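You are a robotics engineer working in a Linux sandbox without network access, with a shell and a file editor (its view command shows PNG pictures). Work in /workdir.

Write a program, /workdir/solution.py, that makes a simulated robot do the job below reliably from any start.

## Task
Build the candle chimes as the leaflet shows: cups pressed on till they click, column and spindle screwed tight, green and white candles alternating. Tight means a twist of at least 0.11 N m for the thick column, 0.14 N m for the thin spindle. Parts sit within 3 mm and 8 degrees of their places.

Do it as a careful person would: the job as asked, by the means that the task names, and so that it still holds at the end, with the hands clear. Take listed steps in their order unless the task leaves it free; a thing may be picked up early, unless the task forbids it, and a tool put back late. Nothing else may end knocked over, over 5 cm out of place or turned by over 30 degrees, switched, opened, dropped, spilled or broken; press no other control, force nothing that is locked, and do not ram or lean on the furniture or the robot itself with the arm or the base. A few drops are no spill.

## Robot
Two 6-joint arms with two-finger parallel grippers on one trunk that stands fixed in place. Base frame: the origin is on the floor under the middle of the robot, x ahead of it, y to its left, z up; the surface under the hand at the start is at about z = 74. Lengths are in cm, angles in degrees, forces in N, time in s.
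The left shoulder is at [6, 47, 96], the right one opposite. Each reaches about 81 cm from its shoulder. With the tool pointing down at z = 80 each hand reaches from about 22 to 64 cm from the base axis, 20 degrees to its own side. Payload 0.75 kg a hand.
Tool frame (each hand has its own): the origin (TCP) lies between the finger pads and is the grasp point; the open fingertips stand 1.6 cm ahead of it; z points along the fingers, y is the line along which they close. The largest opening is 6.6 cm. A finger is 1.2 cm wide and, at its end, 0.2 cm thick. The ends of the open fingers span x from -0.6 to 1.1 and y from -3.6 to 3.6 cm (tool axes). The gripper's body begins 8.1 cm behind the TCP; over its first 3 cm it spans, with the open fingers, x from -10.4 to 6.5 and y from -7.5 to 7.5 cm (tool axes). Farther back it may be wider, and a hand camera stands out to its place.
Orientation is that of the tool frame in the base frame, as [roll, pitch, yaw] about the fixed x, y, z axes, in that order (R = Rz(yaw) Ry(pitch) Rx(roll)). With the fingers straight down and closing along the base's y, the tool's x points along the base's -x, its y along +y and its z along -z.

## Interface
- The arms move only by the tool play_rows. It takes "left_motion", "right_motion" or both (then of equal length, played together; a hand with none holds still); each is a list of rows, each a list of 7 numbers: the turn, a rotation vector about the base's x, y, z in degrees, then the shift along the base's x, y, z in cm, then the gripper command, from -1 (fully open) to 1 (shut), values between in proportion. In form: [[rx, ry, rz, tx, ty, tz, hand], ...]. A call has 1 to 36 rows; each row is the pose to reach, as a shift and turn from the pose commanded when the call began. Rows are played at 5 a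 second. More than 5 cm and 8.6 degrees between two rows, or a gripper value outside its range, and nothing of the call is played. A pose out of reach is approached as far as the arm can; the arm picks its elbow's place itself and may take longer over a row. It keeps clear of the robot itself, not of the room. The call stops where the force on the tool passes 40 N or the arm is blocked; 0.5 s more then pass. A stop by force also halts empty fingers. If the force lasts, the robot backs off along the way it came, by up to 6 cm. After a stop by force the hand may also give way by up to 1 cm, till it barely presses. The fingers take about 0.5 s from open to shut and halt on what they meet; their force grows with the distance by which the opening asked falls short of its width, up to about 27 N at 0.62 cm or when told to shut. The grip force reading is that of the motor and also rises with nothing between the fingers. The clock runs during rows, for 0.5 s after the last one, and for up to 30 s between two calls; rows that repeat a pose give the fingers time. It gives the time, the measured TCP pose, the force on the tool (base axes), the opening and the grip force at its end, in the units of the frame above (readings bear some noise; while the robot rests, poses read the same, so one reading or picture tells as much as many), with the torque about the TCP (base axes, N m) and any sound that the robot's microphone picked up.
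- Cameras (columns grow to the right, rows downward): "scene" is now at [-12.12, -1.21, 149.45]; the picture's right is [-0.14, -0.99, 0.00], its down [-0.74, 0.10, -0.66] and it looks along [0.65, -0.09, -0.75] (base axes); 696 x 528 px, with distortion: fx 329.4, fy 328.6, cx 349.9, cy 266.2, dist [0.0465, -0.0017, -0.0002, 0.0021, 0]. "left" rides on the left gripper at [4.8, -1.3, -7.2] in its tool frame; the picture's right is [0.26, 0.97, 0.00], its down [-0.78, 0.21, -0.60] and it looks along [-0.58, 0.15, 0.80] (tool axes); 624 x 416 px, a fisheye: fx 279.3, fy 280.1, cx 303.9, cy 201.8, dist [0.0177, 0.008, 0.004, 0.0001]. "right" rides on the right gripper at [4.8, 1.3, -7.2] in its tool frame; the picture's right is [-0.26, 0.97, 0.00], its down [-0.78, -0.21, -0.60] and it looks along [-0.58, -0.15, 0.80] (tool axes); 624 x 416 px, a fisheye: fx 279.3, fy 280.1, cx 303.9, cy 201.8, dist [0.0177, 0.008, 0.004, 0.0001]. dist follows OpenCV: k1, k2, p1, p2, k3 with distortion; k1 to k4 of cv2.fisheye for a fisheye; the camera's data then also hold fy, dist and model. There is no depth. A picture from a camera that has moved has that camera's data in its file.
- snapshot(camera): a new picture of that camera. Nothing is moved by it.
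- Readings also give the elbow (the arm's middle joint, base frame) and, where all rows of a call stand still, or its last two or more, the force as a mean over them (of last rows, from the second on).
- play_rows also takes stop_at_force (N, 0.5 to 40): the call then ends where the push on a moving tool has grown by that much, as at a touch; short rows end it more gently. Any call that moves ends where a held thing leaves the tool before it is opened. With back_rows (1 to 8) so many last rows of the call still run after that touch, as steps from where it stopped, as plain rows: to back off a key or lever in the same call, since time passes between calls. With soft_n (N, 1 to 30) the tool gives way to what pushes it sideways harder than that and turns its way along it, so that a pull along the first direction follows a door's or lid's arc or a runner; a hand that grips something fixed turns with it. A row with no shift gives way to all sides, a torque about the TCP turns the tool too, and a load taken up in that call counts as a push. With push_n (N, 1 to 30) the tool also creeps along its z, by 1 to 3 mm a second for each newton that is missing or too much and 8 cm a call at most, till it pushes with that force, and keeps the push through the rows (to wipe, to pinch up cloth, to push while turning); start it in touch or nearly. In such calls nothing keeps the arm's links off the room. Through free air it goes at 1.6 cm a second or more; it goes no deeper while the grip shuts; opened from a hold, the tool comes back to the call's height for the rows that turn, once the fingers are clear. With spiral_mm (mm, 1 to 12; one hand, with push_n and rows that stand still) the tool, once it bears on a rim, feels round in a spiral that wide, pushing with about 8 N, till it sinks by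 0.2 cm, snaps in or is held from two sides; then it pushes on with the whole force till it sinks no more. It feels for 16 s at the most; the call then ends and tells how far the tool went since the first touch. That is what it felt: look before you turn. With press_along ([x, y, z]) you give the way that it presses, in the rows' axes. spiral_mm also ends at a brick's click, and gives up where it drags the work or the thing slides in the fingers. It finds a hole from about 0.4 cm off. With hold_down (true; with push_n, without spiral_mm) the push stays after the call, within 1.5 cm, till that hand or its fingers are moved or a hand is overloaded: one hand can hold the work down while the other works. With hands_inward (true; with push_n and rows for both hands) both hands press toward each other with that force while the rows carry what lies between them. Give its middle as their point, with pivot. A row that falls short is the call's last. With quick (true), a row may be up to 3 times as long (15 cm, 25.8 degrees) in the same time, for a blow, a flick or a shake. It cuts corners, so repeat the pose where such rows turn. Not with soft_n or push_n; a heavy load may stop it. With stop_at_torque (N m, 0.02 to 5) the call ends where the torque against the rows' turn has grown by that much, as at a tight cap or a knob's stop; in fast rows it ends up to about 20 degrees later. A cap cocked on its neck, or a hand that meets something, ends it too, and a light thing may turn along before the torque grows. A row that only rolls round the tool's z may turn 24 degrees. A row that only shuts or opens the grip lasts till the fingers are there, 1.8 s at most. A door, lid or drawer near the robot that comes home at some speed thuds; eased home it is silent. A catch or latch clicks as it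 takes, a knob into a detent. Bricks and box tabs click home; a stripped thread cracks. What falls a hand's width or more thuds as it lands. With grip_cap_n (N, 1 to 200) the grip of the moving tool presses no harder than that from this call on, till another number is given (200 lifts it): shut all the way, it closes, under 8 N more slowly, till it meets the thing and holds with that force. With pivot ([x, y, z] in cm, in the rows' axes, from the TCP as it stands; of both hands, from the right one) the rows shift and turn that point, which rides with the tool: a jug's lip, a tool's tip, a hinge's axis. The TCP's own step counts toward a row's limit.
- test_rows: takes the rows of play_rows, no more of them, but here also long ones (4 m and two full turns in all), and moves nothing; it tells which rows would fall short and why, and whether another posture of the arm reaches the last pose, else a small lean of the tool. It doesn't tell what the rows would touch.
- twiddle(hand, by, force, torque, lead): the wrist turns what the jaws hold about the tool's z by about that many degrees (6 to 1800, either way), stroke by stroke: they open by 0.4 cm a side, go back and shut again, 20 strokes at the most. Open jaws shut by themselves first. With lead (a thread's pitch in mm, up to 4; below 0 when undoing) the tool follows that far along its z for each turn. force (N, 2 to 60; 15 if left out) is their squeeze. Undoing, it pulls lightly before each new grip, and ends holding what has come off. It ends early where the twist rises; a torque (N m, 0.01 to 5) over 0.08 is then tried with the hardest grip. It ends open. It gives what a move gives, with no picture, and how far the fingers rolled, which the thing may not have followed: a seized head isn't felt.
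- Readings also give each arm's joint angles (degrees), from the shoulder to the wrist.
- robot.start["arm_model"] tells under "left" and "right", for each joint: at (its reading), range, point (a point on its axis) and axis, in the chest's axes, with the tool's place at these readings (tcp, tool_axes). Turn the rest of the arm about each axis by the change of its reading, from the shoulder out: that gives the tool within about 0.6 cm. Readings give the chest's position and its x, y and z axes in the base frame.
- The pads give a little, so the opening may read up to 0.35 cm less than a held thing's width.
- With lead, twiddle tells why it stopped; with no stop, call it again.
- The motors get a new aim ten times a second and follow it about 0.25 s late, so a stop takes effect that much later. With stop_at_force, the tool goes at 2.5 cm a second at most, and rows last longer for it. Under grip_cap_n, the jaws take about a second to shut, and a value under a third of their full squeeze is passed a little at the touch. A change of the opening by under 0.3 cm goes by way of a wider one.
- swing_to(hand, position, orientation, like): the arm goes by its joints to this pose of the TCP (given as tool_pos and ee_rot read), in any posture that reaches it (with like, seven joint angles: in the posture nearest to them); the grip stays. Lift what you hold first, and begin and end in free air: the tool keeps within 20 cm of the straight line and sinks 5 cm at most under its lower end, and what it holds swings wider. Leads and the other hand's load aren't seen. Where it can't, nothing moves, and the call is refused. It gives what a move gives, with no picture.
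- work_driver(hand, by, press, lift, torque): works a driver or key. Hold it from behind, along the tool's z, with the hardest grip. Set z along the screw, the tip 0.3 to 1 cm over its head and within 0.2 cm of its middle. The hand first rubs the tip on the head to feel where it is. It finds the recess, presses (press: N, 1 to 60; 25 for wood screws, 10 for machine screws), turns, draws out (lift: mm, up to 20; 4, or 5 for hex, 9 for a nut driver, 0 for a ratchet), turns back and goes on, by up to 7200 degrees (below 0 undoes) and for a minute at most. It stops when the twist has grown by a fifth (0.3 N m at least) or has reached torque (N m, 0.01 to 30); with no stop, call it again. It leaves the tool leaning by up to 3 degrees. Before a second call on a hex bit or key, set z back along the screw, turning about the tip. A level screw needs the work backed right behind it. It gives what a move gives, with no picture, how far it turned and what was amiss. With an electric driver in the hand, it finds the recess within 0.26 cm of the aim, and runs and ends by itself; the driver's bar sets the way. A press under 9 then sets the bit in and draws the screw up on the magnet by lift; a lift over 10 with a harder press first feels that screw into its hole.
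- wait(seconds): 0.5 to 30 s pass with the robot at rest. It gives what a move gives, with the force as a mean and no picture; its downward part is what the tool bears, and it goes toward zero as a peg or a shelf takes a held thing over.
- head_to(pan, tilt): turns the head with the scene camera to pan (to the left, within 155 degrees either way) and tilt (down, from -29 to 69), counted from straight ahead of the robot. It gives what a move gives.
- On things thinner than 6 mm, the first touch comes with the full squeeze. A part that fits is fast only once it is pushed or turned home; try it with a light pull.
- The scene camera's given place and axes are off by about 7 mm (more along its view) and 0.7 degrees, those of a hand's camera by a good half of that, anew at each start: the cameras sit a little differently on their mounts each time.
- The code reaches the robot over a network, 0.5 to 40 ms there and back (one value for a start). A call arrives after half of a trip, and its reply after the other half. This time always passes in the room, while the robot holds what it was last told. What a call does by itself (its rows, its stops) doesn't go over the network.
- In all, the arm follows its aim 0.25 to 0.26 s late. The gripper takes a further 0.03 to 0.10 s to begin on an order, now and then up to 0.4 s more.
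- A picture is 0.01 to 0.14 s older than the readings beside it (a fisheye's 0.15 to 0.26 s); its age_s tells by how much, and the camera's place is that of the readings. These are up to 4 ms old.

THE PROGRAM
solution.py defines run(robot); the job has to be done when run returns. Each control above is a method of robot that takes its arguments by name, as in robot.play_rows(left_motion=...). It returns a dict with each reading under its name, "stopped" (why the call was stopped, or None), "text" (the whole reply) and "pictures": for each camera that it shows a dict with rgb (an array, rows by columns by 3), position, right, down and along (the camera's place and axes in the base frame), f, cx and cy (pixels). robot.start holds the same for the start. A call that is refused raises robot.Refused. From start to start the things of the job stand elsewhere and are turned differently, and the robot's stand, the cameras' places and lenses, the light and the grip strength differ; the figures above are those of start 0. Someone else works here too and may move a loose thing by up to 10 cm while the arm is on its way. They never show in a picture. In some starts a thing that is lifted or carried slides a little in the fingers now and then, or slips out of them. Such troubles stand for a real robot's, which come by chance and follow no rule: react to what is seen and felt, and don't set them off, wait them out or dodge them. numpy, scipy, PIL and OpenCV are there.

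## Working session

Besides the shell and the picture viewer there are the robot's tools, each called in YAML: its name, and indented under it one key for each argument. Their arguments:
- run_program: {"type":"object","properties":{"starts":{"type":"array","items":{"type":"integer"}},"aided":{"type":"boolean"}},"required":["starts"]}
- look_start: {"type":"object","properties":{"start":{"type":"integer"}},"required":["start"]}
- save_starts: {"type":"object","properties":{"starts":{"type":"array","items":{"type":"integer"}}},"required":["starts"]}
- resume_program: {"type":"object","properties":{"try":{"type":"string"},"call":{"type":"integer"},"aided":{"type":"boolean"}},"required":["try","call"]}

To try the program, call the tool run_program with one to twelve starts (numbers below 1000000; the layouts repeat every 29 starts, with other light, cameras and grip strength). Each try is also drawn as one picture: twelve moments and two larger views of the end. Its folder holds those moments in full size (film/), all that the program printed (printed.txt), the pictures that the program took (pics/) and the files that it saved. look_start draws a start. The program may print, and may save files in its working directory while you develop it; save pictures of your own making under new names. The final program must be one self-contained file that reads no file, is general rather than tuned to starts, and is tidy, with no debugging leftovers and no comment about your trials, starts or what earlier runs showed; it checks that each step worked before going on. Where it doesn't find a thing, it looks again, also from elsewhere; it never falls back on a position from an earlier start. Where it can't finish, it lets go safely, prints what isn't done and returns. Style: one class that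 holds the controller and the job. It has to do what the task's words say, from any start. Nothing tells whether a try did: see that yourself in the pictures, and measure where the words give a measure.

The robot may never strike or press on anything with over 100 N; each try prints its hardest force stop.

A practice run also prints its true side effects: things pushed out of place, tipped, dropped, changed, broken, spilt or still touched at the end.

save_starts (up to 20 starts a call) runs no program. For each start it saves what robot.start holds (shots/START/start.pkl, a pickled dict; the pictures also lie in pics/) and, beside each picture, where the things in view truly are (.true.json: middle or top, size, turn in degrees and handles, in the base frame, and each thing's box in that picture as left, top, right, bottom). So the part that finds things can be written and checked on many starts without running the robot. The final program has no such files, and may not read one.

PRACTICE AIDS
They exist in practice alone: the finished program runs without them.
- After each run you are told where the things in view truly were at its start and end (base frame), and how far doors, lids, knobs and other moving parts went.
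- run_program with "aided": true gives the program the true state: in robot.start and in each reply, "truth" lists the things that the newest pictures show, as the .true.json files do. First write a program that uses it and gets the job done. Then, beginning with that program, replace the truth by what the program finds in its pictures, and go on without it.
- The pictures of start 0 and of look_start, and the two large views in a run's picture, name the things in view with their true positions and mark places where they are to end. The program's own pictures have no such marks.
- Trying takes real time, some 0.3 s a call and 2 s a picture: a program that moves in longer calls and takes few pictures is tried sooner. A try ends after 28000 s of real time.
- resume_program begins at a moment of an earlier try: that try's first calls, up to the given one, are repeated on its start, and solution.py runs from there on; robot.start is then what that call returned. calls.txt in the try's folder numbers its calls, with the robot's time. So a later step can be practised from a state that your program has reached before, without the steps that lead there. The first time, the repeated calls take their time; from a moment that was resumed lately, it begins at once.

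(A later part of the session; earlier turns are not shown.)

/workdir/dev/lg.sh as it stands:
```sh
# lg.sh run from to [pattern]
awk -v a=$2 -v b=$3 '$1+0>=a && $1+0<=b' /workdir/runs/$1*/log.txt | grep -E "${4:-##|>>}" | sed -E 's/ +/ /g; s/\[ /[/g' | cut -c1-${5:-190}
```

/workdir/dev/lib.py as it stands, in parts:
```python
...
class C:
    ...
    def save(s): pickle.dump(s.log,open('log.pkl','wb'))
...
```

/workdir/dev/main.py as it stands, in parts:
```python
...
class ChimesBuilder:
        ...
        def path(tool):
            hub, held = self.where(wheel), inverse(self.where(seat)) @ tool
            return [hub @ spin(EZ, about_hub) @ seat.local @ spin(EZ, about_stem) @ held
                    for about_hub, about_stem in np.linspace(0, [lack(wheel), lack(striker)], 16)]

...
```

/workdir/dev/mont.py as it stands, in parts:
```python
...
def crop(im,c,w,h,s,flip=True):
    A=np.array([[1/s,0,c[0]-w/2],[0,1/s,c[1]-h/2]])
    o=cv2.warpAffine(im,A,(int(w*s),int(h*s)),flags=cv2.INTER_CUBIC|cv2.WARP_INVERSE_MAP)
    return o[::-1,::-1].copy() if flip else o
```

run_program:
  starts: [29020,58021,87022,116023,145024,174025,290009,435011,580013,725015,870017,986019]

```text
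start 29020: the program ran to its end; ended at 1029 s after 596 calls; force stops 0; side effects: none; picture: runs/066_start29020/film.png
truly, at the start (base frame, cm): chimes foot middle [45.6, 7.4, 75.1], turned -79.0 degrees; green chime candle middle [49.1, 37.3, 77.6], turned -94.0 degrees; white chime candle middle [48.7, 32.3, 77.6], turned -94.0 degrees; green chime candle middle [48.4, 27.4, 77.6], turned -94.0 degrees; white chime candle middle [48.1, 22.4, 77.6], turned -94.0 degrees; bell bar middle [64.2, 5.7, 74.9], turned -143.0 degrees; bell middle [28.1, -4.9, 75.3], turned 62.0 degrees; bell middle [42.9, -35.4, 75.3], turned -124.0 degrees; fan wheel middle [64.6, -33.4, 75.7], turned 109.0 degrees; clover striker middle [53.8, -7.8, 79.0], turned -64.0 degrees; clover striker middle [56.4, -13.3, 79.0], turned -64.0 degrees; candle cup middle [63.3, 44.5, 75.4], turned -47.0 degrees; candle cup middle [37.9, 32.3, 75.4], turned -5.0 degrees; candle cup middle [59.4, 31.7, 75.4], turned -121.0 degrees; candle cup middle [56.1, 25.9, 75.4], turned 124.0 degrees; thick column middle [41.5, 44.1, 77.8], turned 15.0 degrees
truly, at the end (base frame, cm): chimes foot middle [33.5, 5.3, 75.1], turned -76.0 degrees; green chime candle middle [38.0, 2.7, 79.2], turned -14.0 degrees; white chime candle middle [30.8, 0.9, 79.2], turned 74.0 degrees; green chime candle middle [28.9, 8.0, 79.2], turned 103.0 degrees; white chime candle middle [36.2, 9.8, 79.2], turned 134.0 degrees; bell bar middle [33.4, 5.3, 82.5], turned 107.0 degrees; bell middle [32.1, 9.6, 83.6], turned 48.0 degrees; bell middle [34.7, 1.0, 83.6], turned 29.0 degrees; fan wheel middle [33.5, 5.3, 90.3], turned -167.0 degrees; clover striker middle [40.2, 6.9, 87.8], turned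 -78.0 degrees; clover striker middle [26.8, 3.8, 87.8], turned -75.0 degrees; candle cup middle [30.8, 0.8, 76.2], turned -108.0 degrees; candle cup middle [36.2, 9.8, 76.2], turned -35.0 degrees; candle cup middle [38.0, 2.6, 76.2], turned -144.0 degrees; candle cup middle [29.0, 8.0, 76.2], turned 95.0 degrees; thick column middle [33.5, 5.3, 79.2], turned 115.0 degrees
Trying again: striker 2 has shifted.
The chimes are built.

start 58021: the program ran to its end; ended at 1063 s after 605 calls; force stops 0; side effects: none; picture: runs/066_start58021/film.png
truly, at the start (base frame, cm): chimes foot middle [44.0, -17.6, 75.1], turned 62.0 degrees; green chime candle middle [42.6, 11.6, 77.6], turned -82.0 degrees; white chime candle middle [43.3, 6.6, 77.6], turned -82.0 degrees; green chime candle middle [44.0, 1.7, 77.6], turned -82.0 degrees; white chime candle middle [44.7, -3.3, 77.6], turned -82.0 degrees; bell bar middle [27.0, -41.9, 75.6], turned 159.0 degrees; bell middle [28.5, -56.6, 75.3], turned -89.0 degrees; bell middle [28.3, -50.1, 75.3], turned -19.0 degrees; fan wheel middle [55.8, -57.2, 75.7], turned -20.0 degrees; clover striker middle [50.0, -34.2, 79.0], turned -106.0 degrees; clover striker middle [48.3, -40.1, 79.0], turned -106.0 degrees; candle cup middle [28.8, 23.3, 75.4], turned -95.0 degrees; candle cup middle [53.1, -0.9, 75.4], turned 45.0 degrees; candle cup middle [21.9, -11.6, 75.4], turned 71.0 degrees; candle cup middle [25.8, 4.3, 75.4], turned -91.0 degrees; thick column middle [37.0, 24.6, 77.8], turned -86.0 degrees
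truly, at the end (base frame, cm): chimes foot middle [31.3, 0.5, 75.1], turned 52.0 degrees; green chime candle middle [36.5, 1.2, 79.2], turned 111.0 degrees; white chime candle middle [30.7, 5.7, 79.2], turned -158.0 degrees; green chime candle middle [26.1, 0.0, 79.2], turned -84.0 degrees; white chime candle middle [31.9, -4.7, 79.2], turned -68.0 degrees; bell bar middle [31.4, 0.5, 82.5], turned 145.0 degrees; bell middle [27.8, 3.1, 83.6], turned -154.0 degrees; bell middle [35.1, -2.0, 83.6], turned 22.0 degrees; fan wheel middle [31.4, 0.6, 90.3], turned 53.0 degrees; clover striker middle [35.6, 6.1, 87.8], turned 142.0 degrees; clover striker middle [27.2, -4.8, 87.8], turned -38.0 degrees; candle cup middle [26.1, -0.1, 76.2], turned -60.0 degrees; candle cup middle [36.5, 1.1, 76.2], turned 51.0 degrees; candle cup middle [30.7, 5.7, 76.2], turned 70.0 degrees; candle cup middle [31.9, -4.7, 76.2], turned -114.0 degrees; thick column middle [31.3, 0.5, 79.2], turned -30.0 degrees
The chimes are built.

start 87022: the program ran to its end; ended at 1004 s after 572 calls; force stops 0; side effects: none; picture: runs/066_start87022/film.png
truly, at the start (base frame, cm): chimes foot middle [48.2, -11.4, 75.1], turned -167.0 degrees; green chime candle middle [46.7, 22.0, 77.6], turned -127.0 degrees; white chime candle middle [43.7, 18.0, 77.6], turned -127.0 degrees; green chime candle middle [40.8, 13.9, 77.6], turned -127.0 degrees; white chime candle middle [37.8, 9.9, 77.6], turned -127.0 degrees; bell bar middle [23.0, -40.5, 74.9], turned 99.0 degrees; bell middle [24.1, -22.3, 75.3], turned -111.0 degrees; bell middle [30.8, -44.9, 75.3], turned -11.0 degrees; fan wheel middle [52.4, -50.5, 75.7], turned -173.0 degrees; clover striker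 middle [57.3, -27.9, 79.0], turned -106.0 degrees; clover striker middle [55.5, -33.8, 79.0], turned -106.0 degrees; candle cup middle [32.7, -0.5, 75.4], turned 122.0 degrees; candle cup middle [62.2, 27.4, 75.4], turned 113.0 degrees; candle cup middle [52.2, 21.0, 75.4], turned -96.0 degrees; candle cup middle [30.9, 22.1, 75.4], turned 41.0 degrees; thick column middle [27.7, 14.7, 77.8], turned -34.0 degrees
truly, at the end (base frame, cm): chimes foot middle [31.0, 1.4, 75.1], turned -167.0 degrees; green chime candle middle [26.5, 4.1, 79.2], turned -2.0 degrees; white chime candle middle [33.8, 5.8, 79.2], turned -31.0 degrees; green chime candle middle [35.4, -1.3, 79.2], turned 120.0 degrees; white chime candle middle [28.3, -3.1, 79.2], turned -61.0 degrees; bell bar middle [31.0, 1.4, 82.5], turned -73.0 degrees; bell middle [29.7, 5.8, 83.6], turned -49.0 degrees; bell middle [32.3, -3.0, 83.6], turned -130.0 degrees; fan wheel middle [31.1, 1.4, 90.3], turned 14.0 degrees; clover striker middle [37.8, 3.0, 87.8], turned -74.0 degrees; clover striker middle [24.4, -0.3, 87.8], turned -76.0 degrees; candle cup middle [28.3, -3.1, 76.2], turned 123.0 degrees; candle cup middle [33.8, 5.8, 76.2], turned 94.0 degrees; candle cup middle [26.6, 4.1, 76.2], turned -114.0 degrees; candle cup middle [35.5, -1.4, 76.2], turned 24.0 degrees; thick column middle [31.0, 1.4, 79.2], turned 63.0 degrees
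The chimes are built.

start 116023: the program ran to its end; ended at 1012 s after 577 calls; force stops 0; side effects: none; picture: runs/066_start116023/film.png
truly, at the start (base frame, cm): chimes foot middle [25.4, 19.8, 75.1], turned -27.0 degrees; green chime candle middle [50.0, 38.1, 77.6], turned -81.0 degrees; white chime candle middle [50.8, 33.2, 77.6], turned -81.0 degrees; green chime candle middle [51.6, 28.3, 77.6], turned -81.0 degrees; white chime candle middle [52.4, 23.3, 77.6], turned -81.0 degrees; bell bar middle [27.8, -7.7, 74.9], turned 5.0 degrees; bell middle [22.3, -34.5, 75.3], turned 53.0 degrees; bell middle [31.6, -29.0, 75.3], turned 30.0 degrees; fan wheel middle [49.8, -33.9, 75.7], turned -163.0 degrees; clover striker middle [49.0, -5.2, 79.0], turned -72.0 degrees; clover striker middle [50.7, -11.0, 79.0], turned -72.0 degrees; candle cup middle [27.1, 3.0, 75.4], turned 169.0 degrees; candle cup middle [44.0, 36.6, 75.4], turned 149.0 degrees; candle cup middle [24.8, 41.9, 75.4], turned -96.0 degrees; candle cup middle [42.9, 21.3, 75.4], turned -47.0 degrees; thick column middle [21.9, 35.0, 77.8], turned 45.0 degrees
truly, at the end (base frame, cm): chimes foot middle [31.0, 2.2, 75.1], turned -33.0 degrees; green chime candle middle [25.8, 1.2, 79.2], turned -4.0 degrees; white chime candle middle [32.0, -3.0, 79.2], turned -168.0 degrees; green chime candle middle [36.1, 3.2, 79.2], turned -109.0 degrees; white chime candle middle [29.9, 7.3, 79.2], turned 87.0 degrees; bell bar middle [31.0, 2.3, 82.5], turned 150.0 degrees; bell middle [27.2, 4.6, 83.6], turned -127.0 degrees; bell middle [34.9, 0.1, 83.6], turned 30.0 degrees; fan wheel middle [30.9, 2.1, 90.3], turned -123.0 degrees; clover striker middle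 [27.1, -3.7, 87.8], turned -32.0 degrees; clover striker middle [34.7, 7.8, 87.8], turned -33.0 degrees; candle cup middle [36.1, 3.3, 76.2], turned 155.0 degrees; candle cup middle [25.8, 1.1, 76.2], turned 86.0 degrees; candle cup middle [32.0, -2.9, 76.2], turned -66.0 degrees; candle cup middle [29.9, 7.3, 76.2], turned -81.0 degrees; thick column middle [31.0, 2.2, 79.2], turned -45.0 degrees
The chimes are built.

start 145024: the program ran to its end; ended at 443 s after 255 calls; force stops 0; side effects: none; picture: runs/066_start145024/film.png
truly, at the start (base frame, cm): chimes foot middle [52.1, 3.0, 75.1], turned 167.0 degrees; green chime candle middle [55.2, 30.9, 77.6], turned -91.0 degrees; white chime candle middle [55.1, 25.9, 77.6], turned -91.0 degrees; green chime candle middle [55.1, 20.9, 77.6], turned -91.0 degrees; white chime candle middle [55.0, 15.9, 77.6], turned -91.0 degrees; bell bar middle [62.8, -34.6, 74.9], turned -47.0 degrees; bell middle [35.3, -15.6, 75.3], turned 164.0 degrees; bell middle [36.7, -7.3, 75.3], turned 63.0 degrees; fan wheel middle [47.9, -43.9, 75.7], turned -64.0 degrees; clover striker middle [51.7, -20.1, 79.0], turned -54.0 degrees; clover striker middle [55.3, -25.0, 79.0], turned -54.0 degrees; candle cup middle [44.8, 17.2, 75.4], turned -120.0 degrees; candle cup middle [38.3, 28.9, 75.4], turned -69.0 degrees; candle cup middle [35.1, 22.8, 75.4], turned -84.0 degrees; candle cup middle [34.6, 7.6, 75.4], turned 36.0 degrees; thick column middle [58.1, 38.0, 77.8], turned 71.0 degrees
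truly, at the end (base frame, cm): chimes foot middle [34.2, 5.1, 75.1], turned 168.0 degrees; green chime candle middle [55.2, 30.9, 77.6], turned -91.0 degrees; white chime candle middle [55.1, 25.9, 77.6], turned -91.0 degrees; green chime candle middle [55.1, 20.9, 77.6], turned -91.0 degrees; white chime candle middle [55.0, 15.9, 77.6], turned -91.0 degrees; bell bar middle [62.8, -34.6, 74.9], turned -47.0 degrees; bell middle [35.3, -15.6, 75.3], turned 164.0 degrees; bell middle [36.7, -7.3, 75.3], turned 63.0 degrees; fan wheel middle [47.9, -43.9, 75.7], turned -64.0 degrees; clover striker middle [51.7, -20.1, 79.0], turned -54.0 degrees; clover striker middle [55.3, -25.0, 79.0], turned -54.0 degrees; candle cup middle [31.4, 9.5, 76.2], turned -131.0 degrees; candle cup middle [37.1, 0.7, 76.2], turned -95.0 degrees; candle cup middle [29.8, 2.2, 76.2], turned -104.0 degrees; candle cup middle [38.6, 7.9, 76.2], turned 37.0 degrees; thick column middle [58.1, 38.0, 77.8], turned 71.0 degrees
Trying again: cup 2 is not where it was.
Cannot go on: no hand can bring spindle 1 to its seat.
Not done: column 1, bar 1, spindle 1, bell 1, bell 2, candle 1, candle 2, candle 3, candle 4, wheel 1, striker 1, striker 2.

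start 174025: the program ran to its end; ended at 1112 s after 629 calls; force stops 0; side effects: none; picture: runs/066_start174025/film.png
truly, at the start (base frame, cm): chimes foot middle [57.4, -3.3, 75.1], turned -26.0 degrees; green chime candle middle [47.3, 27.1, 77.6], turned -89.0 degrees; white chime candle middle [47.4, 22.1, 77.6], turned -89.0 degrees; green chime candle middle [47.5, 17.1, 77.6], turned -89.0 degrees; white chime candle middle [47.6, 12.1, 77.6], turned -89.0 degrees; bell bar middle [34.9, -4.1, 74.9], turned -44.0 degrees; bell middle [38.9, -28.5, 75.3], turned -129.0 degrees; bell middle [56.3, -25.3, 75.3], turned 23.0 degrees; fan wheel middle [60.4, -47.5, 75.7], turned -180.0 degrees; clover striker middle [62.4, -19.4, 79.0], turned -82.0 degrees; clover striker middle [63.2, -25.5, 79.0], turned -82.0 degrees; candle cup middle [53.9, 31.5, 75.4], turned 47.0 degrees; candle cup middle [43.5, 36.6, 75.4], turned -118.0 degrees; candle cup middle [58.7, 11.2, 75.4], turned 95.0 degrees; candle cup middle [61.9, 43.8, 75.4], turned 0.0 degrees; thick column middle [34.7, 3.8, 77.8], turned -10.0 degrees
truly, at the end (base frame, cm): chimes foot middle [38.0, 5.4, 75.1], turned -31.0 degrees; green chime candle middle [43.1, 6.6, 79.2], turned 58.0 degrees; white chime candle middle [36.7, 10.5, 79.2], turned -167.0 degrees; green chime candle middle [33.0, 4.1, 79.2], turned -62.0 degrees; white chime candle middle [39.2, 0.3, 79.2], turned -17.0 degrees; bell bar middle [38.0, 5.4, 82.5], turned -28.0 degrees; bell middle [34.0, 7.6, 83.6], turned 82.0 degrees; bell middle [41.9, 3.3, 83.6], turned 158.0 degrees; fan wheel middle [38.0, 5.4, 90.3], turned -122.0 degrees; clover striker middle [34.2, -0.5, 87.8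], turned -31.0 degrees; clover striker middle [41.6, 11.1, 87.8], turned -31.0 degrees; candle cup middle [32.9, 4.1, 76.2], turned 3.0 degrees; candle cup middle [43.1, 6.6, 76.2], turned -148.0 degrees; candle cup middle [39.2, 0.3, 76.2], turned 62.0 degrees; candle cup middle [36.8, 10.5, 76.2], turned -175.0 degrees; thick column middle [38.0, 5.4, 79.2], turned -63.0 degrees
Trying again: cup 1 has not gone onto its seat.
The chimes are built.

start 290009: the program ran to its end; ended at 1093 s after 650 calls; force stops 0; side effects: none; picture: runs/066_start290009/film.png
truly, at the start (base frame, cm): chimes foot middle [46.4, -7.3, 75.1], turned 84.0 degrees; green chime candle middle [60.2, 29.9, 77.6], turned -122.0 degrees; white chime candle middle [57.6, 25.7, 77.6], turned -122.0 degrees; green chime candle middle [54.9, 21.4, 77.6], turned -122.0 degrees; white chime candle middle [52.3, 17.1, 77.6], turned -122.0 degrees; bell bar middle [66.4, -40.6, 74.9], turned 63.0 degrees; bell middle [59.5, -11.4, 75.3], turned 73.0 degrees; bell middle [33.4, -31.1, 75.3], turned 7.0 degrees; fan wheel middle [47.7, -44.7, 75.7], turned -123.0 degrees; clover striker middle [57.2, -20.4, 79.0], turned -99.0 degrees; clover striker middle [56.2, -26.4, 79.0], turned -99.0 degrees; candle cup middle [40.9, 35.4, 75.4], turned -4.0 degrees; candle cup middle [52.0, 6.1, 75.4], turned -31.0 degrees; candle cup middle [33.9, -4.0, 75.4], turned 159.0 degrees; candle cup middle [53.2, 39.6, 75.4], turned 25.0 degrees; thick column middle [42.9, 15.1, 77.8], turned -98.0 degrees
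truly, at the end (base frame, cm): chimes foot middle [37.7, 5.0, 75.1], turned 84.0 degrees; green chime candle middle [34.4, 9.0, 79.2], turned -37.0 degrees; white chime candle middle [41.8, 8.2, 79.2], turned 27.0 degrees; green chime candle middle [41.0, 0.9, 79.2], turned 128.0 degrees; white chime candle middle [33.6, 1.8, 79.2], turned -37.0 degrees; bell bar middle [37.6, 4.9, 82.5], turned 87.0 degrees; bell middle [37.3, 0.5, 83.6], turned 101.0 degrees; bell middle [37.9, 9.4, 83.6], turned -42.0 degrees; fan wheel middle [37.6, 5.0, 90.3], turned -6.0 degrees; clover striker middle [44.4, 4.3, 87.8], turned -95.0 degrees; clover striker middle [30.7, 5.7, 87.8], turned -96.0 degrees; candle cup middle [41.8, 8.3, 76.2], turned -18.0 degrees; candle cup middle [40.9, 0.9, 76.2], turned -30.0 degrees; candle cup middle [33.6, 1.8, 76.2], turned 153.0 degrees; candle cup middle [34.4, 9.1, 76.2], turned 3.0 degrees; thick column middle [37.7, 5.0, 79.2], turned -53.0 degrees
Trying again: cup 1 has left the fingers.
Trying again: striker 2 has not gone onto its seat.
The chimes are built.

start 435011: the program ran to its end; ended at 652 s after 295 calls; force stops 0; side effects: none; picture: runs/066_start435011/film.png
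truly, at the start (base frame, cm): chimes foot middle [45.1, -4.7, 75.1], turned -81.0 degrees; green chime candle middle [44.0, 36.3, 77.6], turned -73.0 degrees; white chime candle middle [45.4, 31.5, 77.6], turned -73.0 degrees; green chime candle middle [46.9, 26.8, 77.6], turned -73.0 degrees; white chime candle middle [48.3, 22.0, 77.6], turned -73.0 degrees; bell bar middle [22.1, -34.7, 74.9], turned 86.0 degrees; bell middle [30.8, 0.2, 75.3], turned -106.0 degrees; bell middle [27.8, -6.5, 75.3], turned 176.0 degrees; fan wheel middle [50.0, -43.9, 75.7], turned 14.0 degrees; clover striker middle [48.3, -21.0, 79.0], turned -84.0 degrees; clover striker middle [48.9, -27.1, 79.0], turned -84.0 degrees; candle cup middle [30.9, 7.8, 75.4], turned -69.0 degrees; candle cup middle [38.5, 8.4, 75.4], turned 150.0 degrees; candle cup middle [60.2, 11.5, 75.4], turned 171.0 degrees; candle cup middle [30.1, 27.6, 75.4], turned -78.0 degrees; thick column middle [33.0, 15.5, 77.8], turned -146.0 degrees
truly, at the end (base frame, cm): chimes foot middle [31.0, 1.7, 75.1], turned -84.0 degrees; green chime candle middle [44.0, 36.3, 77.6], turned -73.0 degrees; white chime candle middle [45.4, 31.5, 77.6], turned -73.0 degrees; green chime candle middle [46.9, 26.8, 77.6], turned -73.0 degrees; white chime candle middle [48.3, 22.0, 77.6], turned -73.0 degrees; bell bar middle [22.1, -34.7, 74.9], turned 86.0 degrees; bell middle [33.5, 35.7, 75.3], turned -61.0 degrees; bell middle [37.2, 23.6, 75.3], turned -139.0 degrees; fan wheel middle [50.0, -43.9, 75.7], turned 14.0 degrees; clover striker middle [48.3, -21.0, 79.0], turned -84.0 degrees; clover striker middle [48.9, -27.1, 79.0], turned -84.0 degrees; candle cup middle [27.7, -2.4, 76.2], turned -73.0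 degrees; candle cup middle [35.1, -1.6, 76.2], turned 160.0 degrees; candle cup middle [34.2, 5.8, 76.2], turned 148.0 degrees; candle cup middle [26.9, 5.0, 76.2], turned 179.0 degrees; thick column middle [31.0, 1.7, 79.2], turned -9.0 degrees
Trying again: cup 1 is not where it was.
Trying again: bar 1 has shifted.
Trying again: the fingers have missed bar 1.
Trying again: bar 1 has shifted.
Trying again: bar 1 has shifted.
Trying again: the fingers have missed bar 1.
Cannot go on: no hand can bring bar 1 to its seat.
Not done: bar 1, spindle 1, bell 1, bell 2, candle 1, candle 2, candle 3, candle 4, wheel 1, striker 1, striker 2.

start 580013: the program ran to its end; ended at 1372 s after 767 calls; force stops 0; side effects: none; picture: runs/066_start580013/film.png
truly, at the start (base frame, cm): chimes foot middle [54.2, -5.2, 75.1], turned 17.0 degrees; green chime candle middle [56.9, 31.2, 77.6], turned -93.0 degrees; white chime candle middle [56.7, 26.2, 77.6], turned -93.0 degrees; green chime candle middle [56.4, 21.2, 77.6], turned -93.0 degrees; white chime candle middle [56.2, 16.2, 77.6], turned -93.0 degrees; bell bar middle [31.0, -6.6, 74.9], turned -100.0 degrees; bell middle [58.2, -18.8, 75.3], turned 3.0 degrees; bell middle [37.4, -33.1, 75.3], turned 18.0 degrees; fan wheel middle [42.8, -49.3, 75.7], turned -102.0 degrees; clover striker middle [55.6, -29.3, 79.0], turned -102.0 degrees; clover striker middle [54.3, -35.2, 79.0], turned -102.0 degrees; candle cup middle [37.3, -11.2, 75.4], turned 127.0 degrees; candle cup middle [43.8, 13.0, 75.4], turned -81.0 degrees; candle cup middle [37.2, 27.7, 75.4], turned 138.0 degrees; candle cup middle [40.6, -4.6, 75.4], turned 91.0 degrees; thick column middle [38.4, 19.7, 77.8],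 turned 125.0 degrees
truly, at the end (base frame, cm): chimes foot middle [33.0, 1.7, 75.1], turned 6.0 degrees; green chime candle middle [28.9, 4.9, 79.2], turned 20.0 degrees; white chime candle middle [36.3, 5.8, 79.2], turned 21.0 degrees; green chime candle middle [37.1, -1.7, 79.2], turned 111.0 degrees; white chime candle middle [29.7, -2.4, 79.2], turned -40.0 degrees; bell bar middle [33.1, 1.7, 82.5], turned -81.0 degrees; bell middle [33.7, -2.7, 83.6], turned 42.0 degrees; bell middle [32.4, 6.1, 83.6], turned -21.0 degrees; fan wheel middle [33.1, 1.7, 90.3], turned -177.0 degrees; clover striker middle [26.2, 1.3, 87.8], turned -87.0 degrees; clover striker middle [40.0, 2.1, 87.8], turned -84.0 degrees; candle cup middle [29.7, -2.4, 76.2], turned 133.0 degrees; candle cup middle [37.1, -1.6, 76.2], turned -121.0 degrees; candle cup middle [36.3, 5.7, 76.2], turned 117.0 degrees; candle cup middle [29.0, 5.0, 76.2], turned -33.0 degrees; thick column middle [33.0, 1.7, 79.2], turned -104.0 degrees
Trying again: cup 1 has left the fingers.
Trying again: column 1 has not gone onto its seat.
Trying again: column 1 has not gone onto its seat.
Trying again: bell 1 has left the fingers.
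Trying again: bell 1 has shifted.
Trying again: bell 1 is not where it was.
Trying again: wheel 1 has not gone onto its seat.
Trying again: striker 1 has not gone onto its seat.
The chimes are built.

start 725015: the program ran to its end; ended at 1009 s after 587 calls; force stops 0; side effects: none; picture: runs/066_start725015/film.png
truly, at the start (base frame, cm): chimes foot middle [50.7, -1.3, 75.1], turned -18.0 degrees; green chime candle middle [53.3, 29.9, 77.6], turned -80.0 degrees; white chime candle middle [54.2, 25.0, 77.6], turned -80.0 degrees; green chime candle middle [55.1, 20.1, 77.6], turned -80.0 degrees; white chime candle middle [56.0, 15.2, 77.6], turned -80.0 degrees; bell bar middle [45.5, -43.8, 74.9], turned -113.0 degrees; bell middle [30.4, -21.4, 75.3], turned 152.0 degrees; bell middle [55.8, -37.5, 75.3], turned -14.0 degrees; fan wheel middle [32.4, -43.5, 75.7], turned 177.0 degrees; clover striker middle [46.4, -17.1, 79.0], turned -73.0 degrees; clover striker middle [48.1, -22.9, 79.0], turned -73.0 degrees; candle cup middle [30.0, -27.8, 75.4], turned -110.0 degrees; candle cup middle [37.3, 17.5, 75.4], turned 177.0 degrees; candle cup middle [31.0, -2.8, 75.4], turned 177.0 degrees; candle cup middle [33.8, 25.5, 75.4], turned 62.0 degrees; thick column middle [37.2, 7.6, 77.8], turned -29.0 degrees
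truly, at the end (base frame, cm): chimes foot middle [30.4, 0.9, 75.1], turned -27.0 degrees; green chime candle middle [35.4, 2.5, 79.2], turned 78.0 degrees; white chime candle middle [28.8, 5.8, 79.2], turned -147.0 degrees; green chime candle middle [25.5, -0.8, 79.2], turned -56.0 degrees; white chime candle middle [32.1, -4.2, 79.2], turned -58.0 degrees; bell bar middle [30.4, 0.9, 82.5], turned -23.0 degrees; bell middle [34.6, -0.9, 83.6], turned 173.0 degrees; bell middle [26.3, 2.7, 83.6], turned -142.0 degrees; fan wheel middle [30.4, 0.9, 90.3], turned -116.0 degrees; clover striker middle [27.3, -5.4, 87.8], turned -24.0 degrees; clover striker middle [33.5, 7.1, 87.8], turned -27.0 degrees; candle cup middle [28.8, 5.8, 76.2], turned -79.0 degrees; candle cup middle [25.5, -0.8, 76.2], turned 43.0 degrees; candle cup middle [32.1, -4.1, 76.2], turned 111.0 degrees; candle cup middle [35.4, 2.5, 76.2], turned 35.0 degrees; thick column middle [30.4, 0.9, 79.2], turned -172.0 degrees
Trying again: cup 3 is not where it was.
The chimes are built.

start 870017: the program ran to its end; ended at 1134 s after 652 calls; force stops 0; side effects: none; picture: runs/066_start870017/film.png
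truly, at the start (base frame, cm): chimes foot middle [43.4, -4.6, 75.1], turned -98.0 degrees; green chime candle middle [48.5, 33.7, 77.6], turned -112.0 degrees; white chime candle middle [46.7, 29.1, 77.6], turned -112.0 degrees; green chime candle middle [44.8, 24.5, 77.6], turned -112.0 degrees; white chime candle middle [43.0, 19.8, 77.6], turned -112.0 degrees; bell bar middle [31.1, -35.9, 74.9], turned 103.0 degrees; bell middle [45.9, -31.4, 75.3], turned -83.0 degrees; bell middle [58.1, -6.6, 75.3], turned -127.0 degrees; fan wheel middle [45.9, -51.0, 75.7], turned 174.0 degrees; clover striker middle [51.4, -18.7, 79.0], turned -75.0 degrees; clover striker middle [52.9, -24.6, 79.0], turned -75.0 degrees; candle cup middle [26.6, -9.9, 75.4], turned 107.0 degrees; candle cup middle [57.1, 0.3, 75.4], turned -152.0 degrees; candle cup middle [24.7, 17.8, 75.4], turned 126.0 degrees; candle cup middle [33.6, 11.7, 75.4], turned 38.0 degrees; thick column middle [54.5, 35.1, 77.8], turned -167.0 degrees
truly, at the end (base frame, cm): chimes foot middle [28.9, 3.0, 75.1], turned -114.0 degrees; green chime candle middle [33.7, 4.8, 79.2], turned 36.0 degrees; white chime candle middle [27.1, 7.9, 79.2], turned 171.0 degrees; green chime candle middle [24.0, 1.0, 79.2], turned -144.0 degrees; white chime candle middle [30.8, -2.0, 79.2], turned -174.0 degrees; bell bar middle [28.9, 3.0, 82.5], turned 159.0 degrees; bell middle [24.7, 4.7, 83.6], turned -135.0 degrees; bell middle [33.1, 1.4, 83.6], turned -16.0 degrees; fan wheel middle [28.9, 3.0, 90.3], turned -113.0 degrees; clover striker middle [31.6, 9.4, 87.8], turned 156.0 degrees; clover striker middle [26.2, -3.3, 87.8], turned -23.0 degrees; candle cup middle [30.8, -1.9, 76.2], turned 91.0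 degrees; candle cup middle [27.0, 7.8, 76.2], turned -58.0 degrees; candle cup middle [33.8, 4.8, 76.2], turned 117.0 degrees; candle cup middle [24.0, 1.1, 76.2], turned 102.0 degrees; thick column middle [28.9, 3.0, 79.2], turned 133.0 degrees
Trying again: cup 4 has left the fingers.
The chimes are built.

start 986019: the program ran to its end; ended at 2068 s after 949 calls; force stops 0; side effects: none; picture: runs/066_start986019/film.png
truly, at the start (base frame, cm): chimes foot middle [57.3, -4.1, 75.1], turned -87.0 degrees; green chime candle middle [67.8, 27.2, 77.6], turned -119.0 degrees; white chime candle middle [65.4, 22.8, 77.6], turned -119.0 degrees; green chime candle middle [63.0, 18.4, 77.6], turned -119.0 degrees; white chime candle middle [60.6, 14.0, 77.6], turned -119.0 degrees; bell bar middle [45.3, -44.6, 74.9], turned 33.0 degrees; bell middle [36.4, -31.7, 75.3], turned 128.0 degrees; bell middle [37.4, -20.6, 75.3], turned 93.0 degrees; fan wheel middle [59.4, -46.7, 75.7], turned 94.0 degrees; clover striker middle [59.7, -23.5, 79.0], turned -66.0 degrees; clover striker middle [62.1, -29.1, 79.0], turned -66.0 degrees; candle cup middle [62.9, 36.8, 75.4], turned 166.0 degrees; candle cup middle [35.9, 17.6, 75.4], turned 116.0 degrees; candle cup middle [44.0, 4.5, 75.4], turned 179.0 degrees; candle cup middle [52.0, 13.1, 75.4], turned -35.0 degrees; thick column middle [51.0, 20.8, 77.8], turned 166.0 degrees
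truly, at the end (base frame, cm): chimes foot middle [37.7, 4.7, 75.1], turned -93.0 degrees; green chime candle middle [34.3, 8.5, 79.2], turned -79.0 degrees; white chime candle middle [33.8, 1.2, 79.2], turned -109.0 degrees; bell bar middle [37.7, 4.7, 82.5], turned 90.0 degrees; bell middle [37.7, 9.2, 83.6], turned 68.0 degrees; bell middle [37.8, 0.3, 83.6], turned 105.0 degrees; fan wheel middle [37.7, 4.7, 90.3], turned 132.0 degrees; clover striker middle [42.3, -0.4, 87.8], turned -139.0 degrees; clover striker middle [33.0, 9.7, 87.8], turned 42.0 degrees; candle cup middle [41.7, 8.1, 76.2], turned 111.0 degrees; candle cup middle [33.8, 1.2, 76.2], turned 96.0 degrees; candle cup middle [34.3, 8.6, 76.2], turned 167.0 degrees; candle cup middle [41.2, 0.8, 76.2], turned -55.0 degrees; thick column middle [37.7, 4.7, 79.2], turned -65.0 degrees; thin spindle middle [37.7, 4.7, 86.5], turned 84.0 degrees; bar rest middle [50.0, -22.0, 74.6], turned -90.0 degrees
Trying again: cup 1 has not gone onto its seat.
Trying again: bell 1 has left the fingers.
Trying again: bell 1 has not gone onto its seat.
Trying again: bell 2 is not where it was.
Trying again: bell 2 is not where it was.
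Trying again: bell 2 has shifted.
Trying again: bell 2 is not where it was.
Trying again: bell 2 is not where it was.
Trying again: bell 2 is not where it was.
Trying again: bell 1 has shifted.
Trying again: bell 1 has shifted.
Trying again: bell 1 has shifted.
Cannot go on: no hand can bring bell 2 to its seat.
Not done: bell 1, bell 2.
```

```bash
cd /workdir; python3 - <<'E'
from PIL import Image, ImageDraw
import glob,os,json
r='runs/066_start145024/pics/'
fs=sorted(glob.glob(r+'*.png'))
sc=[f for f in fs if 'scene' in f]
print([os.path.basename(f)[:5] for f in fs])
fs=[sc[1],sc[-1]]+fs[-10:]
W,H=416,277
im=Image.new('RGB',(W*4,H*3))
for i,f in enumerate(fs):
    t=Image.open(f).convert('RGB')
    if 'scene' in f: t=t.crop((130,120,600,400))
    t=t.resize((W,H)); ImageDraw.Draw(t).text((3,3),os.path.basename(f)[:5],fill='yellow'); im.paste(t,(i%4*W,i//4*H))
im.save('m.png')
E
grep -h -o '"[a-z ]*spindle".\{0,160\}' shots/24/pics/*scene.true.json shots/24/*.true.json 2>/dev/null | head -2; sh dev/lg.sh 063_start227 0 400 '## .*spindle' 150
```

```text
['000_l', '000_r', '000_s', '007_s', '010_l', '013_l', '015_l', '020_r', '022_r', '025_r', '028_r', '031_r', '035_l', '038_l', '040_l', '043_l', '046_l', '051_l', '054_l', '060_l', '062_l', '065_l', '073_l', '076_l', '080_l', '083_l', '086_l', '088_l', '092_l', '095_l', '097_l', '102_l', '105_l', '107_l', '112_l', '115_l', '117_l', '123_l', '126_l', '128_l', '132_l', '135_l', '137_l', '142_l', '145_l', '147_l', '151_l', '154_l', '157_l', '162_l', '167_r', '169_r', '173_r', '176_r', '181_r', '183_r', '186_r', '191_r', '193_r', '198_r', '201_r', '203_r', '208_r', '210_r', '215_r', '218_r', '220_r', '224_r', '226_r', '231_r', '234_r', '236_r', '240_r', '242_r', '247_r', '250_r', '252_r', '259_r', '261_r', '266_r', '269_r',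 '271_r', '275_r', '277_r', '282_r', '286_r', '288_r']
6 ## sight 6s foot[54. 3.]0 cup[46. 18.]0 cup[36. 24.]0 cup[39. 30.]0 cup[35. 8.]0 column[59. 39.]0 bar[64. -35.]0 spindle[36. -34.]0 bell[36. -16.]0 
139 ## take right spindle 1 tilt 30 w 2.05 [16.19 35.34 106.14 12.99 66.22 -158.23] t=247
149 ## lower spindle 1 on [29.84 18. ] t=273
149 ## lower spindle 1 on [35.84 -34. ] t=273
156 ## left [-0.11 -0.09 0. ] spindle 1 est [35.73 -34.09 78.27] yaw 0.0 lean 0.0 t=282
156 ## take right spindle 1 tilt 30 w 2.05 [15.66 35.78 105.14 12.67 67.01 -158.42] t=282
165 ## lower spindle 1 on [29.84 18. ] t=297
173 ## left [0.04 0.14 0. ] spindle 1 est [29.88 18.14 78.27] yaw 0.0 lean 0.0 t=312
263 ## take left spindle 1 tilt 0 w 2.05 [49.92 27.57 114.44 -0.94 39.55 111.43] t=461
274 ## lower spindle 1 on column 1 t=486
354 ## left [-0. -0. -0.] spindle 1 est [33.3 6.33 86.45] yaw 75.9 lean 0.1 t=610
```

View /workdir/m.png

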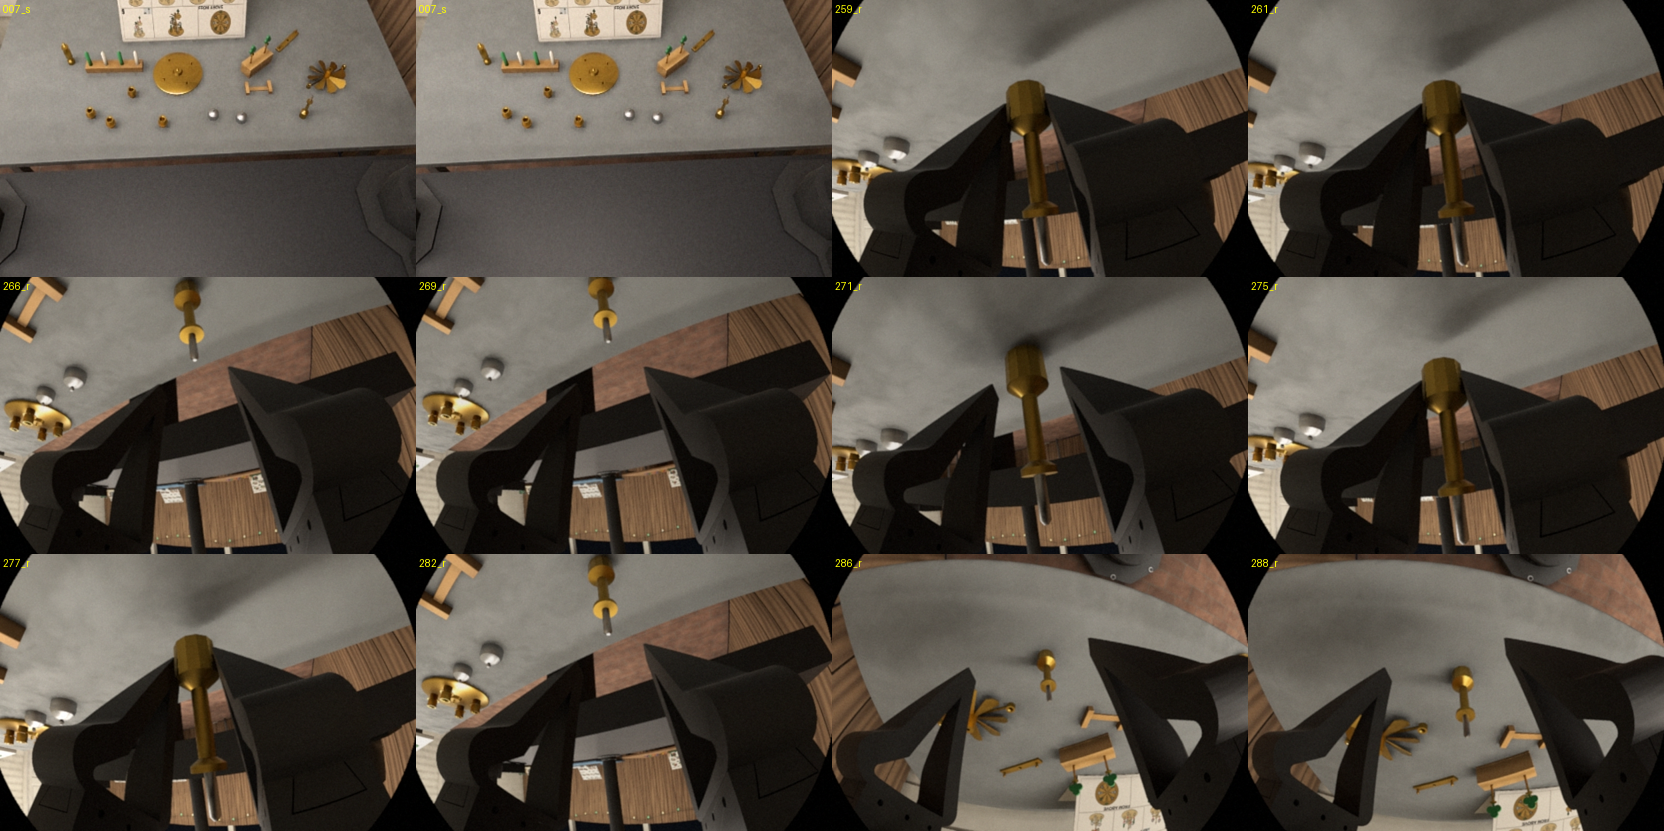

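```bash
cd /workdir; cat src/d_plan.py
```

```text
    # ---- Choosing grasps and places ----

    def obstacles(self, *but):
        """Points on all that a hand has to keep clear of."""
        plate = [(PLATE_EDGE + 0.5 - x, y, PLATE_TOP + 0.3) for x in (0, 3, 6, 9) for y in range(-60, 61)]
        bases = [carry(arm.shoulder @ spin(EZ, yaw), [9.5 if z < -5 else 6, 0, z]) for arm in self.arms
                 for yaw in range(-90, 91, 30) for z in range(-10, 7, 2)]
        things = [thing for thing in self.kit if (thing.found or self.riders(thing)) and thing not in but]
        sheets = [leaflet.corners[0] for leaflet in self.leaflets]
        return np.concatenate([plate, bases, self.cloud(*things), *sheets])

    def strain(self, arm, tool):
        """How awkward a pose is, the more so near repeated mishaps; infinite if it is out of reach."""
        joints = self.joints_for(arm, tool)
        margins = np.minimum(joints - JOINT_LOW, JOINT_HIGH - joints)
        if margins.min() < 0 or np.linalg.norm((tool - arm.shoulder)[:2, 3]) < 15:
            return np.inf
        mishaps = sum(np.linalg.norm((tool - snag)[:2] * [6, 6, 6, 1]) < 5 for snag in self.snags)
        return ((max(0, 66 - joints[2]) / 20) ** 2 + max(0, 1 - margins.min() / 8) + (joints[3] / 90) ** 2
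                + 1.5 * max(0, mishaps - 1))

    def clearance(self, arm, tool, opening, points):
        links = link_poses(arm.side, self.joints_for(arm, tool))
        elbow, wrist = (carry(arm.shoulder, links[k][:3, 3]) for k in (2, 4))
        return min(box_distance(hand_boxes(opening), tool, points), line_distance(elbow, wrist, points) - 5)

    def effort(self, arm, tool, opening, rise, points):
        """How hard it is to come down to a pose from rise cm above it; infinite if impossible."""
        body, tips = carry(tool, BODY_CORNERS), fingertips(tool, opening)[:, 2].min()
        if (tips < TABLE - 0.2 or body[:, 2].min() < TABLE + 0.9
                or body[:, 0].max() > max(62, tool[0, 3] + 9) or body[:, 1].min() < min(-58, tool[1, 3] - 8)):
            return np.inf
        strain = max(self.strain(arm, tool), 0.5 * self.strain(arm, raised(tool, rise)))
        if strain == np.inf:
            return strain
        gap = min(self.clearance(arm, raised(tool, lift), opening, points[points[:, 2] > tips + 0.1])
                  for lift in (0, 2.5))
        return strain + (max(0, 1.4 - gap) / 0.6) ** 2 if gap > 0.15 else np.inf

    @staticmethod
    def grasps(thing, tilts=(-30, -15, 0, 10, 20, 30, 40, 47, 54), twists=(0,), short=0):
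        """All ways to hold a thing, with the tool's pose in the thing's axes.

        The fingers may stop short of their usual depth, for a thing that they barely reach.
        """
        # Unless the fingers are tilted, the camera sees a slender part end-on and cannot tell its lean.
        slender = thing.kind in ("candle", "striker")
        for grip in thing.handles:
            frame = pose((grip.offset, 0, grip.height), EX * grip.roll)
            for yaw, twist, tilt in itertools.product(grip.yaws, twists, tilts):
                slant = np.radians(abs(tilt))
                rise = 0.4 * np.cos(slant) + 0.5 * np.sin(slant) + max(0, slant - 1.2)
                pinch = PINCH + short * EZ - 0.17 * EX * (thing.torque > 0 and tilt == 0 and not grip.penalty)
                tool = frame @ downward(EZ * rise, yaw + twist, tilt) @ pose(-pinch)
                penalty = grip.penalty + (tilt / 45) ** 2 + 0.3 * (tilt < 0)
                yield SimpleNamespace(pose=tool, width=grip.width, tilt=round(180 - lean(tool)),
                                      penalty=penalty + slender * np.clip((20 - tilt) / 14, 0, 2.5))

    def detour(self, arm, tool):
        """A small cost for bringing an arm out and for turning its wrist to a pose."""
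        return 0.3 * (arm.parked > 0) + abs(self.joints_for(arm, tool)[5] - arm.aim[5]) / 900

    def picks(self, thing):
        """The possible ways to take a thing from where it is, as (effort, arm, grasp)."""
        place, top = self.where(thing), self.cloud(thing)[:, 2].max()
        points, result = off_axis(place, self.obstacles(thing)), []
        tilts = range(-112, 113, 4) if self.is_lying(thing) else range(-41, 55, 6)
        finer = [(self.grasps(thing, tilts, (-5, 0, 5), short), np.inf) for short in (0, 0.25, 0.5)]
        for grasps, acceptable in [(self.grasps(thing), 3), *finer]:
            for grasp, arm in itertools.product(grasps, self.arms):
                tool = place @ grasp.pose
                if abs(tool[2, 1]) < (0.56 if thing.kind == "bar" else 0.35) and tool[2, 2] < -0.5:
                    effort = self.effort(arm, tool, grasp.width + 1.6, top + 4 - tool[2, 3], points)
                    effort += 2 * abs(tool[2, 1])
                    if effort < np.inf:
                        result.append((effort + grasp.penalty + self.detour(arm, tool), arm, grasp))
            result.sort(key=lambda way: way[0])
            if result and result[0][0] < acceptable:
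                break
        return result

    def best_turn(self, arm, grasp, seat, points, memory):
        """The least effort of bringing a thing onto a seat, and the turn about the seat for it."""
        place, options = self.where(seat), []
        points = off_axis(place, points)
        for turn, penalty in seat.turns.items():
            tool = place @ spin(EZ, turn) @ grasp.pose
            key = (arm.side, grasp.width, *np.round(tool[:3].ravel(), 2))
            if key not in memory:
                memory[key] = self.effort(arm, tool, grasp.width + 0.9, seat.entry + 2, points)
                if memory[key] < np.inf:
                    memory[key] += self.detour(arm, tool)
            options.append((memory[key] + penalty, turn))
        return min(options)

    @staticmethod
    def is_firm(thing, grasp, seat):
        """A grip on a thin pin will do for moving a part over the table, but not for mounting it."""
        return not seat.final or grasp.width > 0.75 * thing.handles[0].width

    def best_way(self, thing, picks, seat):
        """The best of these picks for bringing a thing onto a seat, as (effort, arm, grasp)."""
        points, memory, best = self.obstacles(thing), {}, (np.inf, None, None)
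        for effort, arm, grasp in picks:
            effort += (grasp.tilt / 35) ** 2
            if grasp.tilt <= seat.tilt and effort < best[0] and self.is_firm(thing, grasp, seat):
                effort += 1.5 * self.best_turn(arm, grasp, seat, points, memory)[0]
                if effort < best[0]:
                    best = (effort, arm, grasp)
        return best

    def table_seats(self, thing, arms, next_arm):
        """Free places on the table, with penalties, where these arms may leave a thing for the next."""
        points = self.cloud(*[item for item in self.things if item is not thing])[:, :2]
        radius, foot, options = thing.shape.bounds[1, 0], self.where(self.foot)[:3, 3], []
        work_place = foot if self.work_place is None else self.work_place
        for x in np.arange(max(27, self.table[0, 0] + 2 + radius), 54, 2):
            for y in range(-44, 41, 2):
                spot = np.array([x, y, TABLE])
                gap = min(np.linalg.norm(points - spot[:2], axis=1).min(),
                          line_distance(foot, work_place, spot[None]) - FOOT_RADIUS - 0.5) - radius
                if gap > 2:
                    first = min(self.span(arm, spot) for arm in arms)
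                    options.append(((max(0, first - 56) / 7) ** 2 + (max(0, 6 - gap) / 3) ** 2
                                    + (max(0, self.span(next_arm, spot) - 48 - thing.tilt / 6) / 4) ** 2
                                    + np.linalg.norm(spot - self.middle(thing)) / 40, spot))
        chosen = []
        for penalty, spot in sorted(options, key=lambda option: option[0]):
            if len(chosen) < 6 and all(np.linalg.norm(spot - other) > 3.9 and penalty < least + 6
                                       for least, other in chosen):
                chosen.append((penalty, spot))
        return [(penalty, self.new_seat(thing.kind, None, spot)) for penalty, spot in chosen]

    def sockets(self, thing):
        """The free sockets for a part in its holder."""
        seats = [self.new_seat(thing.kind, holder, (x, 0, 0.5)) for holder in self.things
                 if thing.kind in holder.holds for x in holder.holds[1]]
        others = [item for item in self.things if item.kind == thing.kind]
        return [seat for seat in seats
                if all(np.linalg.norm(self.offset(item, seat)[:3, 3]) > 1 for item in others)]

    def resting_seats(self, thing, arms, next_arm):
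        """Places, with penalties, where a thing can be left standing."""
        if thing.kind == "striker":
            return [(0, seat) for seat in self.sockets(thing)]
        return self.table_seats(thing, arms, next_arm)

    def laying_pose(self, arm, thing):
        """Where to let go of a thing so that it falls upright, or else lies where it can be set up.

        That is easiest with its top pointing 60 degrees past the arm, on either side.
        """
        points, rolls, options = self.obstacles(thing), stable_rolls(thing.shape), []
        steady = 0.8 * heading((thing.shape.cloud[:, 2].mean(), thing.shape.bounds[1, 1]))
        axis = EX if abs(thing.local[1, 2]) > 0.7 else EY
        seats = enumerate(seat for _, seat in self.table_seats(thing, [arm], arm))
        for (rank, seat), turn, tilt in itertools.product(seats, range(0, 360, 30), range(-56, 57, 4)):
            away = unit((seat.local - arm.shoulder)[:2, 3])
            tool = downward(np.zeros(3), heading(away) + turn * (-1) ** thing.relays) @ spin(axis, tilt)
            place = tool @ thing.local
            falls = lean(place) > steady or thing.kind == "striker"
            roll = min(rolls[1:], key=lambda roll: abs(roll - lean(place))) if falls else 0
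            if not falls or turn % 180 == 60:
                lowest = min(lowest_point(thing.shape, place), fingertips(tool, 3)[:, 2].min())
                tool = seat.local @ pose([*-carry(place, thing.shape.middle)[:2], 0.1 - lowest]) @ tool
                cost = abs(roll - lean(place)) / 5 + rank / 4
                cost += falls * (6 + roll / 20 + 3 * place[:2, 2] @ away)
                options.append((cost + self.effort(arm, tool, self.opening(arm) + 1.6, 4, points), tool))
        cost, tool = min(options, key=lambda option: option[0], default=(np.inf, None))
        if cost == np.inf:
            raise LookupError(f"there is no place to put {thing.name} down")
        return tool

    @staticmethod
    def span(arm, point):
        return np.linalg.norm(point[:2] - arm.shoulder[:2, 3])

    def in_the_way(self, spot):
        """The things that the foot would meet if it slid to a spot."""
        start = self.where(self.foot)[:2, 3]
        start = start + 2.5 * unit(spot[:2] - start)
        return [thing for thing in self.things if thing is not self.foot and thing.parent is None
                and line_distance(start, spot[:2], self.cloud(thing)[:, :2])
                < FOOT_RADIUS + (1.5 if thing.entry else 0.7)]

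    def choose_work_place(self):
        """Where both arms reach the foot best, without too much clearing of its way there."""
        def stretch(spot):
            left, right = (self.span(arm, spot) for arm in self.arms)
            return ((max(0, min(left, right) - 52.5) / 1.6) ** 2 + (max(0, left - 52) / 3.5) ** 2
                    + (max(0, right - 54) / 4.5) ** 2)

        def trouble(spot):
            clearing = sum(0.7 if thing.entry else np.inf for thing in self.in_the_way(spot))
            return 0.8 + clearing + np.linalg.norm(spot - here) / 40

        here = self.where(self.foot)[:3, 3]
        nearest = max(30.5, self.table[0, 0] + FOOT_RADIUS - 0.5)
        spots = [np.array([x, y, TABLE])
                 for x in np.arange(nearest, 48, 1.5) for y in np.arange(-18, 19, 1.5)]
        options = [(stretch(here) + max(0, 29 - here[0]), here)]
        options += [(stretch(spot) + trouble(spot), spot) for spot in spots]
        return min(options, key=lambda option: option[0])[1]
```

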